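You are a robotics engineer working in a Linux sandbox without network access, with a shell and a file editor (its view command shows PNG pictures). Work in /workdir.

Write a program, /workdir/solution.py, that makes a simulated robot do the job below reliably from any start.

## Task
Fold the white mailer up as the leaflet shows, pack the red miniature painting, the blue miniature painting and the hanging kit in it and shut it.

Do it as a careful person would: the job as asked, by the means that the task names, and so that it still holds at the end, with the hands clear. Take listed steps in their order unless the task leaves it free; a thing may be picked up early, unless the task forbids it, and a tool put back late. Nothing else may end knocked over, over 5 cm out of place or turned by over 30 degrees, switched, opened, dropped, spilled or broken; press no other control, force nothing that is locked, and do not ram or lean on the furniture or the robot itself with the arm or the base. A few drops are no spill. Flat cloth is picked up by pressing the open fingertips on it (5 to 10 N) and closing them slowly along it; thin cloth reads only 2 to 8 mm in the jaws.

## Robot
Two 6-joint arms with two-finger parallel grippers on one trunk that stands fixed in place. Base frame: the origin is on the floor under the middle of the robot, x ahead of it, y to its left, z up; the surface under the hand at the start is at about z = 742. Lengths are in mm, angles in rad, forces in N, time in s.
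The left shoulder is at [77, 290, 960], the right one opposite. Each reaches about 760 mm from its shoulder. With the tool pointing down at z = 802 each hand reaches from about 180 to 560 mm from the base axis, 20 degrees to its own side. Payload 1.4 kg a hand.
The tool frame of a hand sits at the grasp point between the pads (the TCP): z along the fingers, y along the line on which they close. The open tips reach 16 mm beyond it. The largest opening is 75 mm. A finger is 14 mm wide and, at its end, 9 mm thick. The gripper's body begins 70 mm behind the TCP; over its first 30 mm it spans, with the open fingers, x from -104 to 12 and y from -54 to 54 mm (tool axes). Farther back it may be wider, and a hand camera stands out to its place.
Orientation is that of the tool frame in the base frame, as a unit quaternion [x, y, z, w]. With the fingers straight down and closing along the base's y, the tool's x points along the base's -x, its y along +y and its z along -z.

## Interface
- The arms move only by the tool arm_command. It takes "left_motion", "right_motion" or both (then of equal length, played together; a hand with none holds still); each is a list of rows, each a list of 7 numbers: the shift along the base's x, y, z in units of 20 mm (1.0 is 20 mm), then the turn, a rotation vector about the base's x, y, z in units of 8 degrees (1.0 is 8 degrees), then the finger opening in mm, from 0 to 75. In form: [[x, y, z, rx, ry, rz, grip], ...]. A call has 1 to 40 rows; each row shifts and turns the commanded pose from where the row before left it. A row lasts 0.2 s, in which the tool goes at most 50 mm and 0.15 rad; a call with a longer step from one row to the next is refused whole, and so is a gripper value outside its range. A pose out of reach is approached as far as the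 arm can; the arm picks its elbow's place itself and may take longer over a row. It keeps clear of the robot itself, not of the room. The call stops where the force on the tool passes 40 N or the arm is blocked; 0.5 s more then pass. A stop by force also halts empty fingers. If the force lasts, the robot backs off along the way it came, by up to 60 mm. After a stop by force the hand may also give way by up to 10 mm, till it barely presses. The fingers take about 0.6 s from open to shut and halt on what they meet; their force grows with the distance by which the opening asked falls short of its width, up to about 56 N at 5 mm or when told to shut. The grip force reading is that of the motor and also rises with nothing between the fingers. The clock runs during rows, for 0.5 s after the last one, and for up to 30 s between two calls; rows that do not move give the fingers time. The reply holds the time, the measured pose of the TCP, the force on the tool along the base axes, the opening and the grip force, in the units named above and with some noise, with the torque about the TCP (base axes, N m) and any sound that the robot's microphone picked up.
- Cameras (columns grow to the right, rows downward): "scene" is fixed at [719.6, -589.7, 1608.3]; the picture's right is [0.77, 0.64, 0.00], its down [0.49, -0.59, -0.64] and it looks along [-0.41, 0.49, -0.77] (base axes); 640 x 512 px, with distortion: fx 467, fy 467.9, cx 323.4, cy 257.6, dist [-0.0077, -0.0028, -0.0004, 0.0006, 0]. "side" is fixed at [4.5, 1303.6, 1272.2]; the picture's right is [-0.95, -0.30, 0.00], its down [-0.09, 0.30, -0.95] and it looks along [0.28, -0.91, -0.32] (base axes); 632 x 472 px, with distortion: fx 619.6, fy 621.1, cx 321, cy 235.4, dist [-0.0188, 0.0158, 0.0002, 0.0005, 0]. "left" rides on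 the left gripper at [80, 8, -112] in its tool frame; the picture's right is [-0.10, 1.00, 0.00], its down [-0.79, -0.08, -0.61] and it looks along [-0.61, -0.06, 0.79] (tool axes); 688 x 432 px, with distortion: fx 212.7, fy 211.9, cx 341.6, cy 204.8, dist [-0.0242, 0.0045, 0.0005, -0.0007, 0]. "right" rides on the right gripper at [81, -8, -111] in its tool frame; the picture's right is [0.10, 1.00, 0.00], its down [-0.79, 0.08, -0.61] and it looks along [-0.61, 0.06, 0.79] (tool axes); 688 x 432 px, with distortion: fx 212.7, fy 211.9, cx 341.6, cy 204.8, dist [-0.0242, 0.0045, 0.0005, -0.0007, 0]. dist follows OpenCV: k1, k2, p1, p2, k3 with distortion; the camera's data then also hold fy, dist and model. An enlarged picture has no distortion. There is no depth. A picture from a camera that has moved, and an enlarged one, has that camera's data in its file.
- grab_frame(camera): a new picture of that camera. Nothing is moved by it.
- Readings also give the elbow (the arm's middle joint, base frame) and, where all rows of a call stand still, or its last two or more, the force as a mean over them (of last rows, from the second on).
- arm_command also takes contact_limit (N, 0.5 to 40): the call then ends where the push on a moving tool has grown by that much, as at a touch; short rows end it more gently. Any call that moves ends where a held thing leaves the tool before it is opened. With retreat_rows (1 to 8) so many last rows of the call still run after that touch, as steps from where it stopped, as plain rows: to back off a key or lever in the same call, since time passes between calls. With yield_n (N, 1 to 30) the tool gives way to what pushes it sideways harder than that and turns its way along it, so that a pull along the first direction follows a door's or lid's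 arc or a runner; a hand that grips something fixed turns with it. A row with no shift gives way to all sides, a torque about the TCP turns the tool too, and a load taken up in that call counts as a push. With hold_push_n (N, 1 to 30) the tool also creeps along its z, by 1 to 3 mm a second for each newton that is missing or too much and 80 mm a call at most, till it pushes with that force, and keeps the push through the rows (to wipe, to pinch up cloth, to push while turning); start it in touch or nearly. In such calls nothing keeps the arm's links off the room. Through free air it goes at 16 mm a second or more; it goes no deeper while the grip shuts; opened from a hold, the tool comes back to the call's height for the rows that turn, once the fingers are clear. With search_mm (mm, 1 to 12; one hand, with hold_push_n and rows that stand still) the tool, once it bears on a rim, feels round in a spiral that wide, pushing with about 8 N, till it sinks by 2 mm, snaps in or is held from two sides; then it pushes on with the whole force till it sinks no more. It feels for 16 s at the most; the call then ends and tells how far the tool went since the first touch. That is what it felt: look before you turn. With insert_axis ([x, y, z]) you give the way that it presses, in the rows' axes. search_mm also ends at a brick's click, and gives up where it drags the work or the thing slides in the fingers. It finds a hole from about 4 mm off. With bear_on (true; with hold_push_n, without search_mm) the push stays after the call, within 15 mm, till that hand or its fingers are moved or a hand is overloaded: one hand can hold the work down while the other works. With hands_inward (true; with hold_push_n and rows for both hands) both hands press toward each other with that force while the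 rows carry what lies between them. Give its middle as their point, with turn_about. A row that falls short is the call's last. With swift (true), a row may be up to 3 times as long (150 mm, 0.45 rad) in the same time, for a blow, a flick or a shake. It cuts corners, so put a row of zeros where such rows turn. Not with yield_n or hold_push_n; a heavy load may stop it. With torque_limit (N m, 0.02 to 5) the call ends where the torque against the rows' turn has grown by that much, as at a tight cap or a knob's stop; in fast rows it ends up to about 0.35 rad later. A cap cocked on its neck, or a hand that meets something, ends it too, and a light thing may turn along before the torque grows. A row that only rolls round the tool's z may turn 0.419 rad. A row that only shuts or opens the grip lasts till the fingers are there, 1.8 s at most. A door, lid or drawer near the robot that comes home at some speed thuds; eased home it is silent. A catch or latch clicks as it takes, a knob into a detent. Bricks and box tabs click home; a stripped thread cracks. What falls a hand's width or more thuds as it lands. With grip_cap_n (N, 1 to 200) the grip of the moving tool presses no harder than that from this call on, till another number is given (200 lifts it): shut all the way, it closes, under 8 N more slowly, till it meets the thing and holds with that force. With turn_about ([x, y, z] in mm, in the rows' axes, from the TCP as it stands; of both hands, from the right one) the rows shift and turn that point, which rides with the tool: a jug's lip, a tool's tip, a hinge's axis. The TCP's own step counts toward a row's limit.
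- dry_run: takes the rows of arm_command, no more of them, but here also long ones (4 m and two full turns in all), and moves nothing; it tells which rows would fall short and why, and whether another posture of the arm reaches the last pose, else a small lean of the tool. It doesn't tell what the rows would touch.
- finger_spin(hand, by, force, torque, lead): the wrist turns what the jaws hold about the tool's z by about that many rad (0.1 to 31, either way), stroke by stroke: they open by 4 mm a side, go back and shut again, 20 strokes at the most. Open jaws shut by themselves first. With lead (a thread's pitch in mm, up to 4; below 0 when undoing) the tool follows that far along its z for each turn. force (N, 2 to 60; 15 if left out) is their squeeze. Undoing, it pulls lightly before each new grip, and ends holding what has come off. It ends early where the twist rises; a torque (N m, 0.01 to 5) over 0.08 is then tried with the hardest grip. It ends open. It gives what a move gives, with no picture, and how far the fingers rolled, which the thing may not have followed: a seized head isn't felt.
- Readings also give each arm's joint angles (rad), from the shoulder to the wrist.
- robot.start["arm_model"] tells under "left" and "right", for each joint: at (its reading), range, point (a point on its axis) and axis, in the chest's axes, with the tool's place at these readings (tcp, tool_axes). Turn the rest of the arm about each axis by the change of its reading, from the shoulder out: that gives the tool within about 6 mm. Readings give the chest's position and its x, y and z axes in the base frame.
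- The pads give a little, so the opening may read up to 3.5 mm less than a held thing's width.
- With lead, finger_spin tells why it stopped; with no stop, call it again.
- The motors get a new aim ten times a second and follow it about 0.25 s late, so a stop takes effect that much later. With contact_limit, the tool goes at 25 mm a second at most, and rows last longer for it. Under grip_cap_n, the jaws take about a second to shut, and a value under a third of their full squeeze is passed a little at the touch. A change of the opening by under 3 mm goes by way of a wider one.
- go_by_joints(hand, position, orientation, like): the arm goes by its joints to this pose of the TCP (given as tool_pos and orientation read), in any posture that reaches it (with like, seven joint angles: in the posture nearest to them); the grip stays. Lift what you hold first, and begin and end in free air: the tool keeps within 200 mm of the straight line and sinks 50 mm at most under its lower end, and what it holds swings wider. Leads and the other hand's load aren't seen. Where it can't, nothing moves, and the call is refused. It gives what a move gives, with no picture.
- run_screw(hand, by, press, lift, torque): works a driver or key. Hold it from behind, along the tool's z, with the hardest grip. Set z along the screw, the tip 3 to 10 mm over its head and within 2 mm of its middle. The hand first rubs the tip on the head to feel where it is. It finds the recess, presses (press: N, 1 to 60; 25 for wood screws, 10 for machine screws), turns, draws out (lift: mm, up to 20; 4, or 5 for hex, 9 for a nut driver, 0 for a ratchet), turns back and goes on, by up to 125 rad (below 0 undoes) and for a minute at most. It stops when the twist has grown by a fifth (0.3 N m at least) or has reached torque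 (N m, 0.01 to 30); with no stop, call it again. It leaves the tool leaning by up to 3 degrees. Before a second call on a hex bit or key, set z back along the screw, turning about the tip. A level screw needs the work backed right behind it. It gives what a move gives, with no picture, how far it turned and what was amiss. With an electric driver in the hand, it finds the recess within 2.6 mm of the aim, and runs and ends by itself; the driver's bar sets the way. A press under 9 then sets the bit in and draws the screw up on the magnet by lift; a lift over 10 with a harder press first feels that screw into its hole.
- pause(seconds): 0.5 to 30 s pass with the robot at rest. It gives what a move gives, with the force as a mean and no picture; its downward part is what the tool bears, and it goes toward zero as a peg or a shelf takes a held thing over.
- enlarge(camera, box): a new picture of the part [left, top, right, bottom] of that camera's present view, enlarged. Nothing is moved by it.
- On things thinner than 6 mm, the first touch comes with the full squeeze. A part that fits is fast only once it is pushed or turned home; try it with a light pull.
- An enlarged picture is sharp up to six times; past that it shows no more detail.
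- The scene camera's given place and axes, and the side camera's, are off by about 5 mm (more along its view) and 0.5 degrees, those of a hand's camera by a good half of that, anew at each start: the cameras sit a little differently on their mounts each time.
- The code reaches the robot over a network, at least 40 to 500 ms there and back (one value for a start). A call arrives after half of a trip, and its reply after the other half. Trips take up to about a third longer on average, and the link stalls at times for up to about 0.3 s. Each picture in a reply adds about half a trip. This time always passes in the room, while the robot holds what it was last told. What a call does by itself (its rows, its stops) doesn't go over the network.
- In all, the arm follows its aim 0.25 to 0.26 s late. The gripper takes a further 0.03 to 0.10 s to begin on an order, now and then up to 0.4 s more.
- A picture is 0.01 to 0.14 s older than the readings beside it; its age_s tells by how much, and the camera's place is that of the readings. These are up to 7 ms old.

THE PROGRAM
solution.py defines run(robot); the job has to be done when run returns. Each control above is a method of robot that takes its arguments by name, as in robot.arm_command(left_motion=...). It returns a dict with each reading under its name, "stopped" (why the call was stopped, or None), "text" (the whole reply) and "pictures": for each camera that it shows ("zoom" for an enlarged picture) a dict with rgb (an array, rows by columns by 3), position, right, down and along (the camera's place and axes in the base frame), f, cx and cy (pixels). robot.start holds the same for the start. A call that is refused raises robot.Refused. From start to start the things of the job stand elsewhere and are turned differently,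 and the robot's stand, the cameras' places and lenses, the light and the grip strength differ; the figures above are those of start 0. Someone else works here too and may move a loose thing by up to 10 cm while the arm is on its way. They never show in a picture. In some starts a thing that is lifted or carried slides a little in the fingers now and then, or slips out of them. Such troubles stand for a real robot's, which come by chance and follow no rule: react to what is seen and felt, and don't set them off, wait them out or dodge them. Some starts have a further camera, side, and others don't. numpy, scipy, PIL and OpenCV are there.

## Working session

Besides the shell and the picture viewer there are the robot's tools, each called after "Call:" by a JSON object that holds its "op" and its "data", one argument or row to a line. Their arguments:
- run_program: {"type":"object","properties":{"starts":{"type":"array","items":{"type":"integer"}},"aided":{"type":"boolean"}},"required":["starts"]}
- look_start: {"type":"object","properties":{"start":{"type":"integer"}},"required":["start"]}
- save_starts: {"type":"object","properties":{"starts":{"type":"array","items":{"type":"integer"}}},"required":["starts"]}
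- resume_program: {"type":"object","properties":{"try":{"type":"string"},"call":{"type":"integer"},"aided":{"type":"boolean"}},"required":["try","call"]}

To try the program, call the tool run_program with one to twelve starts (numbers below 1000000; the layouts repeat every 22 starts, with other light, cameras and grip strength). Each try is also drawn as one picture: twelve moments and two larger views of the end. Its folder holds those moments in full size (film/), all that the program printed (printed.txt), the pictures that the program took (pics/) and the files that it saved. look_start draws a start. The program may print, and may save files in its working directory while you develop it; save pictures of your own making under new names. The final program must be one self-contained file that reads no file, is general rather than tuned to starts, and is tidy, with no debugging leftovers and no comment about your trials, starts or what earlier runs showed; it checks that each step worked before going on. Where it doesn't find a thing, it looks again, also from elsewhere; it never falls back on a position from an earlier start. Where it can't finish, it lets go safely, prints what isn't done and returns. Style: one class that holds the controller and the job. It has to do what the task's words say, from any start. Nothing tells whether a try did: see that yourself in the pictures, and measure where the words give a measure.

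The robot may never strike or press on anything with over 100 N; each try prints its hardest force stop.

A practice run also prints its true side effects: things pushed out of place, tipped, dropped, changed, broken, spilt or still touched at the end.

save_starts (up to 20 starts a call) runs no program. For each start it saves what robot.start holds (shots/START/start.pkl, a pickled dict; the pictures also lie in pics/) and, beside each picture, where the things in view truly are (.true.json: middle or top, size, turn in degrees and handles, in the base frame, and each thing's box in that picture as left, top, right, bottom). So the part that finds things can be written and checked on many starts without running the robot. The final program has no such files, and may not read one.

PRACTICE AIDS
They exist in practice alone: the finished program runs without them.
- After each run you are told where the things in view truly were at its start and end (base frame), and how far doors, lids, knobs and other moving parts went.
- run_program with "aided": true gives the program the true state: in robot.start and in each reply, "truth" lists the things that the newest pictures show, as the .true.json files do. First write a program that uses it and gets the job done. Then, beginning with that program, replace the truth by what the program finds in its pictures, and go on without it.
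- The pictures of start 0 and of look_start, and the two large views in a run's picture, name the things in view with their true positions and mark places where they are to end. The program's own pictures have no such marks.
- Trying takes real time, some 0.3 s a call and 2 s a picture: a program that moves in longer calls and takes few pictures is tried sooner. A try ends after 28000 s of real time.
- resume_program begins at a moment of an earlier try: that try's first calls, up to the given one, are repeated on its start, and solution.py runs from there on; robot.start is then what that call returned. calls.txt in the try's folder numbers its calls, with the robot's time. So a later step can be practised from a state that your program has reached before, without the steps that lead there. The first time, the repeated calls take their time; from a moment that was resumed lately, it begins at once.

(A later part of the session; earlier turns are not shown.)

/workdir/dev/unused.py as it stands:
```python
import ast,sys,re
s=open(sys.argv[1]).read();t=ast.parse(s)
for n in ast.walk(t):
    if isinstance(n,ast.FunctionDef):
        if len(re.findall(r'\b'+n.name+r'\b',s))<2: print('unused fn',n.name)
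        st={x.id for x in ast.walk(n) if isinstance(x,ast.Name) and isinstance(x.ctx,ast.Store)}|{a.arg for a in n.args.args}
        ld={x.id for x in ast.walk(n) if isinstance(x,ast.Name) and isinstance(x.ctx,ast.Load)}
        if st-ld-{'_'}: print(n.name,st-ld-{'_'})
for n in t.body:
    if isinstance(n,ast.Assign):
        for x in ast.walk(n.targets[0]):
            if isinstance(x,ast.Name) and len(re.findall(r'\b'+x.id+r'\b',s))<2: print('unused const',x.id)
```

View /workdir/runs/122_start240/film.png

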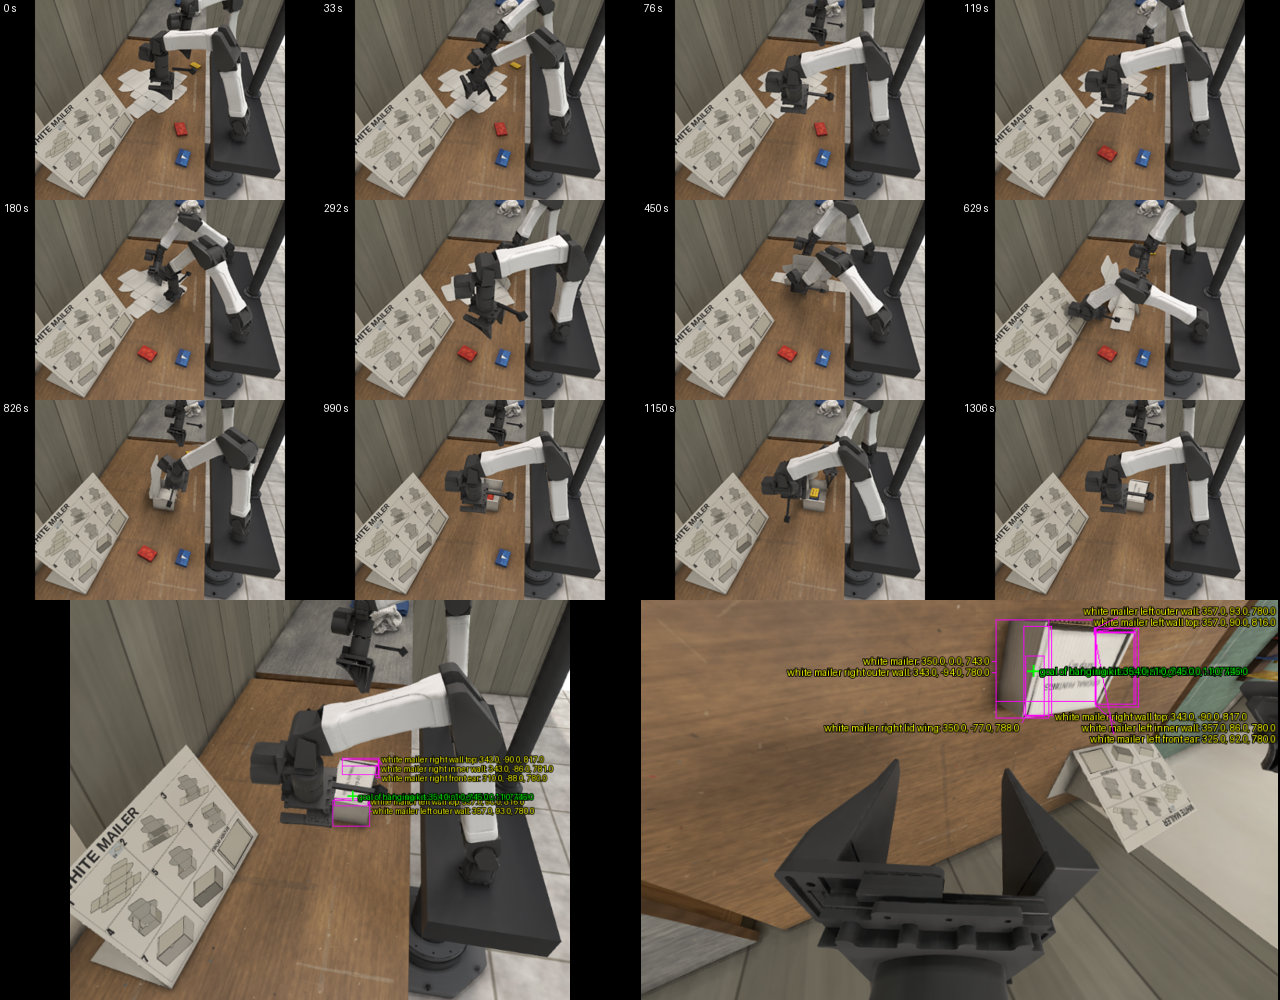

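```bash
cd /workdir; head -5 runs/122_start239/calls.txt | cut -c1-250; for r in 121_start228 122_start233 122_start239 122_start242; do echo == $r; grep -n -i "stop\|force\|40 N" runs/$r/calls.txt | cut -c1-220 | head -8; done
```

```text
1 0.9 s go_by_joints
2 1.8 s go_by_joints
3 3.4 s arm_command
4 3.5 s grab_frame
5 3.9 s grab_frame
== 121_start228
== 122_start233
== 122_start239
== 122_start242
```

```bash
cd /workdir; cmp solution.py runs/122_start282/solution.py && cmp solution.py runs/121_start221/solution.py && echo "identical to the file that ran"; grep -n "^class \|^def \|^import\|^from" solution.py; echo; grep -n -i "open(\|truth\|pickle\|imwrite\|\.save(\|debug\|trial\|layout\|TODO\|print(" solution.py; echo; python3 dev/unused.py solution.py; sed -n 1,140p solution.py
```

```text
identical to the file that ran
6:import contextlib
7:import itertools
8:import re
9:from collections import namedtuple
11:import cv2
12:import numpy as np
13:from scipy.ndimage import map_coordinates
14:from scipy.signal import fftconvolve
15:from scipy.spatial.distance import cdist
16:from scipy.spatial.transform import Rotation
19:def rot(vector):
23:def unrot(matrix):
27:def spin(axis, degrees):
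31:def pose(turn, place):
37:def flat(x, y, heading=0.0):
42:def up(height):
46:def unflat(matrix):
50:def carry(matrix, points):
54:def polar(radius, degrees):
58:def wrap(degrees, period=360):
62:def refine(misses, guess, rounds, soft):
74:def mirrored(half):
150:class Failure(Exception):
154:class Packer:
1742:def run(robot):

745:                       key=lambda trial: self.evidence(views, box, trial) - abs(trial[name] - bend[name]) / 100)
1735:            print(f'Stopped: {failure}. Not done: {", ".join(words for _, words in steps)}.')
1739:            print('The mailer is folded, packed and shut.')

unused fn run
unused fn __init__
"""Folds the white mailer, packs the two paintings and the hanging kit into it and shuts it.

Room frame: x to the robot's right, y ahead of it, z up from the table (mm, degrees).
Mailer frame: origin under the middle of its floor, x to its right wall, y to its back wall.
"""
import contextlib
import itertools
import re
from collections import namedtuple

import cv2
import numpy as np
from scipy.ndimage import map_coordinates
from scipy.signal import fftconvolve
from scipy.spatial.distance import cdist
from scipy.spatial.transform import Rotation


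def rot(vector):
    return cv2.Rodrigues(np.array(vector, float))[0]


def unrot(matrix):
    return Rotation.from_matrix(matrix[:3, :3]).as_rotvec()


def spin(axis, degrees):
    return rot(np.eye(3)['xyz'.index(axis)] * np.radians(degrees))


def pose(turn, place):
    matrix = np.eye(4)
    matrix[:3, :3], matrix[:3, 3] = turn, place
    return matrix


def flat(x, y, heading=0.0):
    """A pose on the table."""
    return pose(spin('z', heading), (x, y, 0))


def up(height):
    return pose(np.eye(3), (0, 0, height))


def unflat(matrix):
    return np.array([matrix[0, 3], matrix[1, 3], np.degrees(np.arctan2(matrix[1, 0], matrix[0, 0]))])


def carry(matrix, points):
    return np.asarray(points, float) @ matrix[:3, :3].T + matrix[:3, 3]


def polar(radius, degrees):
    return radius * np.array([np.cos(np.radians(degrees)), np.sin(np.radians(degrees))])


def wrap(degrees, period=360):
    return (degrees + period / 2) % period - period / 2


def refine(misses, guess, rounds, soft):
    """Least squares that heeds misses beyond `soft` less and less. Gives the fit, its misses and its weight matrix."""
    guess = np.array(guess, float)
    for _ in range(rounds):
        now = misses(guess)
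        heed = 1 / np.sqrt(1 + (now / soft) ** 2)
        slopes = np.array([(misses(guess + 0.01 * unit) - now) * 100 * heed for unit in np.eye(len(guess))])
        weight = slopes @ slopes.T + 1e-6 * np.eye(len(guess))
        guess -= np.linalg.solve(weight, slopes @ (now * heed))
    return guess, misses(guess), weight


def mirrored(half):
    return half + [(-x, y) for x, y in half[::-1] if x]


inv = np.linalg.inv
norm = np.linalg.norm

HANDS = ('left', 'right')
SIGN = {'left': -1, 'right': 1}
OTHER = {'left': 'right', 'right': 'left'}
ROOM = pose(spin('z', -90), (0, 0, 742))  # the room frame in the robot's base frame
JOINTS = [0, 1, 3, 4, 5, 6]
SPRINGS = np.array([80, 80, 80, 10, 10, 10])  # stiffness of the joints, N m per rad
FRICTION = np.radians([.15, .35, .22, .25, .23, .2])  # the lag that their friction causes
DOWN = np.array([[0., -1, 0], [-1, 0, 0], [0, 0, -1]])  # fingers down, camera toward the robot
TIP = 16.0  # from the TCP to the fingertips
PAD = 8.4  # thickness of a fingertip
CARD = 2.8
WALL = 73.0
LEAFLET = (420, 193)  # width and depth of the leaflet's stand
SHALLOW = 22  # a blank that reaches farther into that stand cannot be eased out
CELL = 5
TABLE = np.stack(np.meshgrid(np.arange(-800, 801, CELL), np.arange(50, 901, CELL), [CARD]), -1)[:, :, 0]

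# Where the mailer is worked on: x, y and heading.
SIDEWAYS = (150, 420, 90)
STRAIGHT = (0, 388, 0)
CLOSE_BY = (0, 350, 0)
REST = ((265, 365, 200), 25, 5, -5)  # where the right hand rests and looks from: place, lean, pitch and roll

# The blank, panel by panel: parent, a point of the crease, its axis, outline when flat.
PANELS = {
    'floor': (None, (0, 0), (1, 0), mirrored([(93.5, -56.5), (93.5, 56.5)])),
    'front': ('floor', (0, -56.5), (-1, 0), mirrored(
        [(0, -118.6), (5.4, -120), (9.6, -124), (11.1, -129.6), (90.3, -129.6), (90.3, -56.5)])),
    'back': ('floor', (0, 56.5), (1, 0), mirrored([(90.3, 56.5), (90.3, 130.2)])),
    'lid': ('back', (0, 130), (1, 0), mirrored([(82.6, 130), (82.6, 240.5)])),
    'flap': ('lid', (0, 240.5), (1, 0), mirrored(
        [(77.3, 240.5), (77.3, 286.3), (76, 293), (71.3, 300.7), (64, 305.6), (55, 307.3)]))}
SIDE_PANELS = {
    'front ear': ('front', 90, [(90, -127.5), (117.5, -125.8), (142.2, -111.8), (142.2, -64.2), (138.3, -60.3),
                                (90, -60.3)]),
    'back ear': ('back', 90, [(90, 60.3), (138.3, 60.3), (142.2, 64.2), (142.2, 111.8), (117.5, 125.8), (90, 127.5)]),
    'outer': ('floor', 93.5, [(93.5, -58), (166.5, -58), (166.5, 58), (93.5, 58)]),
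    'top': ('outer', 166.5, [(166.5, -53.7), (173, -53.7), (173, 53.7), (166.5, 53.7)]),
    'inner': ('top', 173, [(173, -53.5), (244, -50.7), (244, -41), (247, -38.5), (247, -21), (244, -18.5),
                           (244, 18.5), (247, 21), (247, 38.5), (244, 41), (244, 50.7), (173, 53.5)]),
    'wing': ('lid', 82.6, [(82.6, 132.8), (92.7, 134.3), (105, 139), (113, 144), (121, 150.6), (135, 164.8),
                           (146, 179.6), (145.8, 210.8), (82.6, 233.6)])}
PANELS.update({
    f'{hand} {name}': (f'{hand} {parent}' if parent in SIDE_PANELS else parent, (SIGN[hand] * crease, 0),
                       (0, -SIGN[hand]), [(SIGN[hand] * x, y) for x, y in outline][::SIGN[hand]])
    for hand in HANDS for name, (parent, crease, outline) in SIDE_PANELS.items()})
LID_PANELS = ['lid', 'flap', 'left wing', 'right wing']

PLAY = {'front': (-4, 120), 'back': (40, 100), 'lid': (-12, 104), 'flap': (-12, 130), 'ear': (-76, 130),
        'outer': (-2, 94), 'top': (-2, 100), 'inner': (-2, 112), 'wing': (-8, 130)}  # the angles that creases may have

# Points on the card's edges in a view: panel, place in the blank, pixel, outward direction, and whether they are clear.
Contour = namedtuple('Contour', 'panels points pixels outward clear')

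# The mailer as views show it: how well they bear it out, the share of its outline found, its pose and its creases.
Fit = namedtuple('Fit', 'evidence share box bend')

# A stop on a hand's way: pose, opening, the force to push with, and where that force acts
# (how far across the jaws, and how far behind the fingertips).
Stop = namedtuple('Stop', 'pose opening push across behind', defaults=(None, (0, 0, 0), 0.0, 0.0))
```

```bash
cd /workdir; grep -n "    def " solution.py | awk -F'def ' '{print $1 $2}' | cut -d'(' -f1 | tr -s ' ' | tr '\n' ' '; echo; sed -n '/def get_ready/,$p' solution.py | tail -90
```

```text
157: __init__ 178: read_chain 187: forward 197: inverse 214: true_pose 226: read_pose 230: read_joints 233: where 236: motor_joints 244: wind_up 249: order_pose 253: wound 259: aim 271: finger_points 280: hull 287: block 301: gap 306: trunk_gap 311: margin 322: call 328: rows 341: play 369: orders 382: move 396: way 405: travel 414: can_do 427: lag 431: anchor 441: shift 446: jaws 453: picture 463: balance 472: camera_pose 477: project 490: sample 496: warmth 499: is_wood 502: is_card 508: panel_poses 517: placed 521: rim 532: survey 541: depths 549: contour 571: edges 585: table_map 591: stencil 597: search 609: search_blank 612: search_brink 617: search_leaflet 636: misses 643: locate_camera 652: fit_camera 662: misses 673: fit_errors 677: misses 690: prepare 699: evidence 713: fit_box 725: changed 729: misses 739: scan 748: fit_mailer 760: spot 780: misses 792: rest_pose 795: rest 798: look 817: recheck 820: lies_at 824: find_blank 833: view_blank 849: calibrate 858: caught 864: ease_out 890: free_blank 906: sided 910: press 916: standing 922: pinning 928: card 938: on_side 944: finger 950: behind 955: on_front 961: behind_back 968: lifting 970: at 973: placed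 987: plan_front 1013: lift_front 1029: shove 1036: slide 1048: raise_front 1068: route 1076: has_card 1079: pinch_front 1085: pull 1091: release_front 1095: drag 1104: length 1128: fold_back 1132: tilted 1135: left 1159: fold_front 1176: stand_walls 1190: touch 1200: on_panel 1206: on_wall 1210: grab_front 1233: bear_down 1236: let_go 1240: fold_back_ear 1246: at 1262: fold_front_ear 1267: at 1287: tuck_ears 1298: nudge_back 1303: at 1311: roll_side 1313: on 1344: lock_side 1346: at 1363: seat_side 1370: double_wall 1389: fold_ends 1406: grasp 1410: elbow_room 1420: best_grasp 1425: seek 1440: take 1452: pick 1484: holds 1488: lay 1496: parking 1515: park 1523: clear_table 1534: lies_inside 1540: pack 1570: astride 1575: crease_wing 1577: at 1587: fold_wing 1589: at 1592: around 1608: crease_flap 1610: at 1622: fold_until 1631: ready_lid 1641: corner 1652: on_lid 1655: lower_lid 1657: on_flap 1661: backing 1679: press_lid 1685: shut 1701: get_ready 1710: pack_all 1714: let_all_go 1722: steps 1728: work 
    def get_ready(self):
        for hand in HANDS:
            self.anchor(hand)
        self.free_blank()
        if not any(self.calibrate() for _ in range(3)):
            raise Failure('the cameras could not be matched with the arms')
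        self.clear_table()
        self.recheck()

    def pack_all(self):
        for layer, name in enumerate(GOODS):
            self.pack(name, layer)

    def let_all_go(self):
        """Sets down what is held and takes the hands clear."""
        if self.load and self.holds():
            self.park()
        self.play({hand: [(self.read_pose(hand), None), *[(self.read_pose(hand), 75)] * 4,
                          (up(30) @ self.read_pose(hand) @ up(-60), 75)] for hand in HANDS}, step=15, grip_cap_n=200)
        self.rest()

    def steps(self):
        return [(self.get_ready, 'finding the things'), (self.raise_front, 'lifting the front wall'),
                (self.stand_walls, 'standing the front and back walls up'), (self.fold_ends, 'folding the side walls'),
                (self.pack_all, 'packing'), (self.ready_lid, 'folding the wings and the flap'),
                (self.shut, 'shutting the lid')]

    def work(self):
        steps = self.steps()
        try:
            while steps:
                steps[0][0]()
                steps.pop(0)
        except (Failure, self.robot.Refused) as failure:
            print(f'Stopped: {failure}. Not done: {", ".join(words for _, words in steps)}.')
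            with contextlib.suppress(Failure, self.robot.Refused):
                self.let_all_go()
        else:
            print('The mailer is folded, packed and shut.')


def run(robot):
    Packer(robot).work()
```

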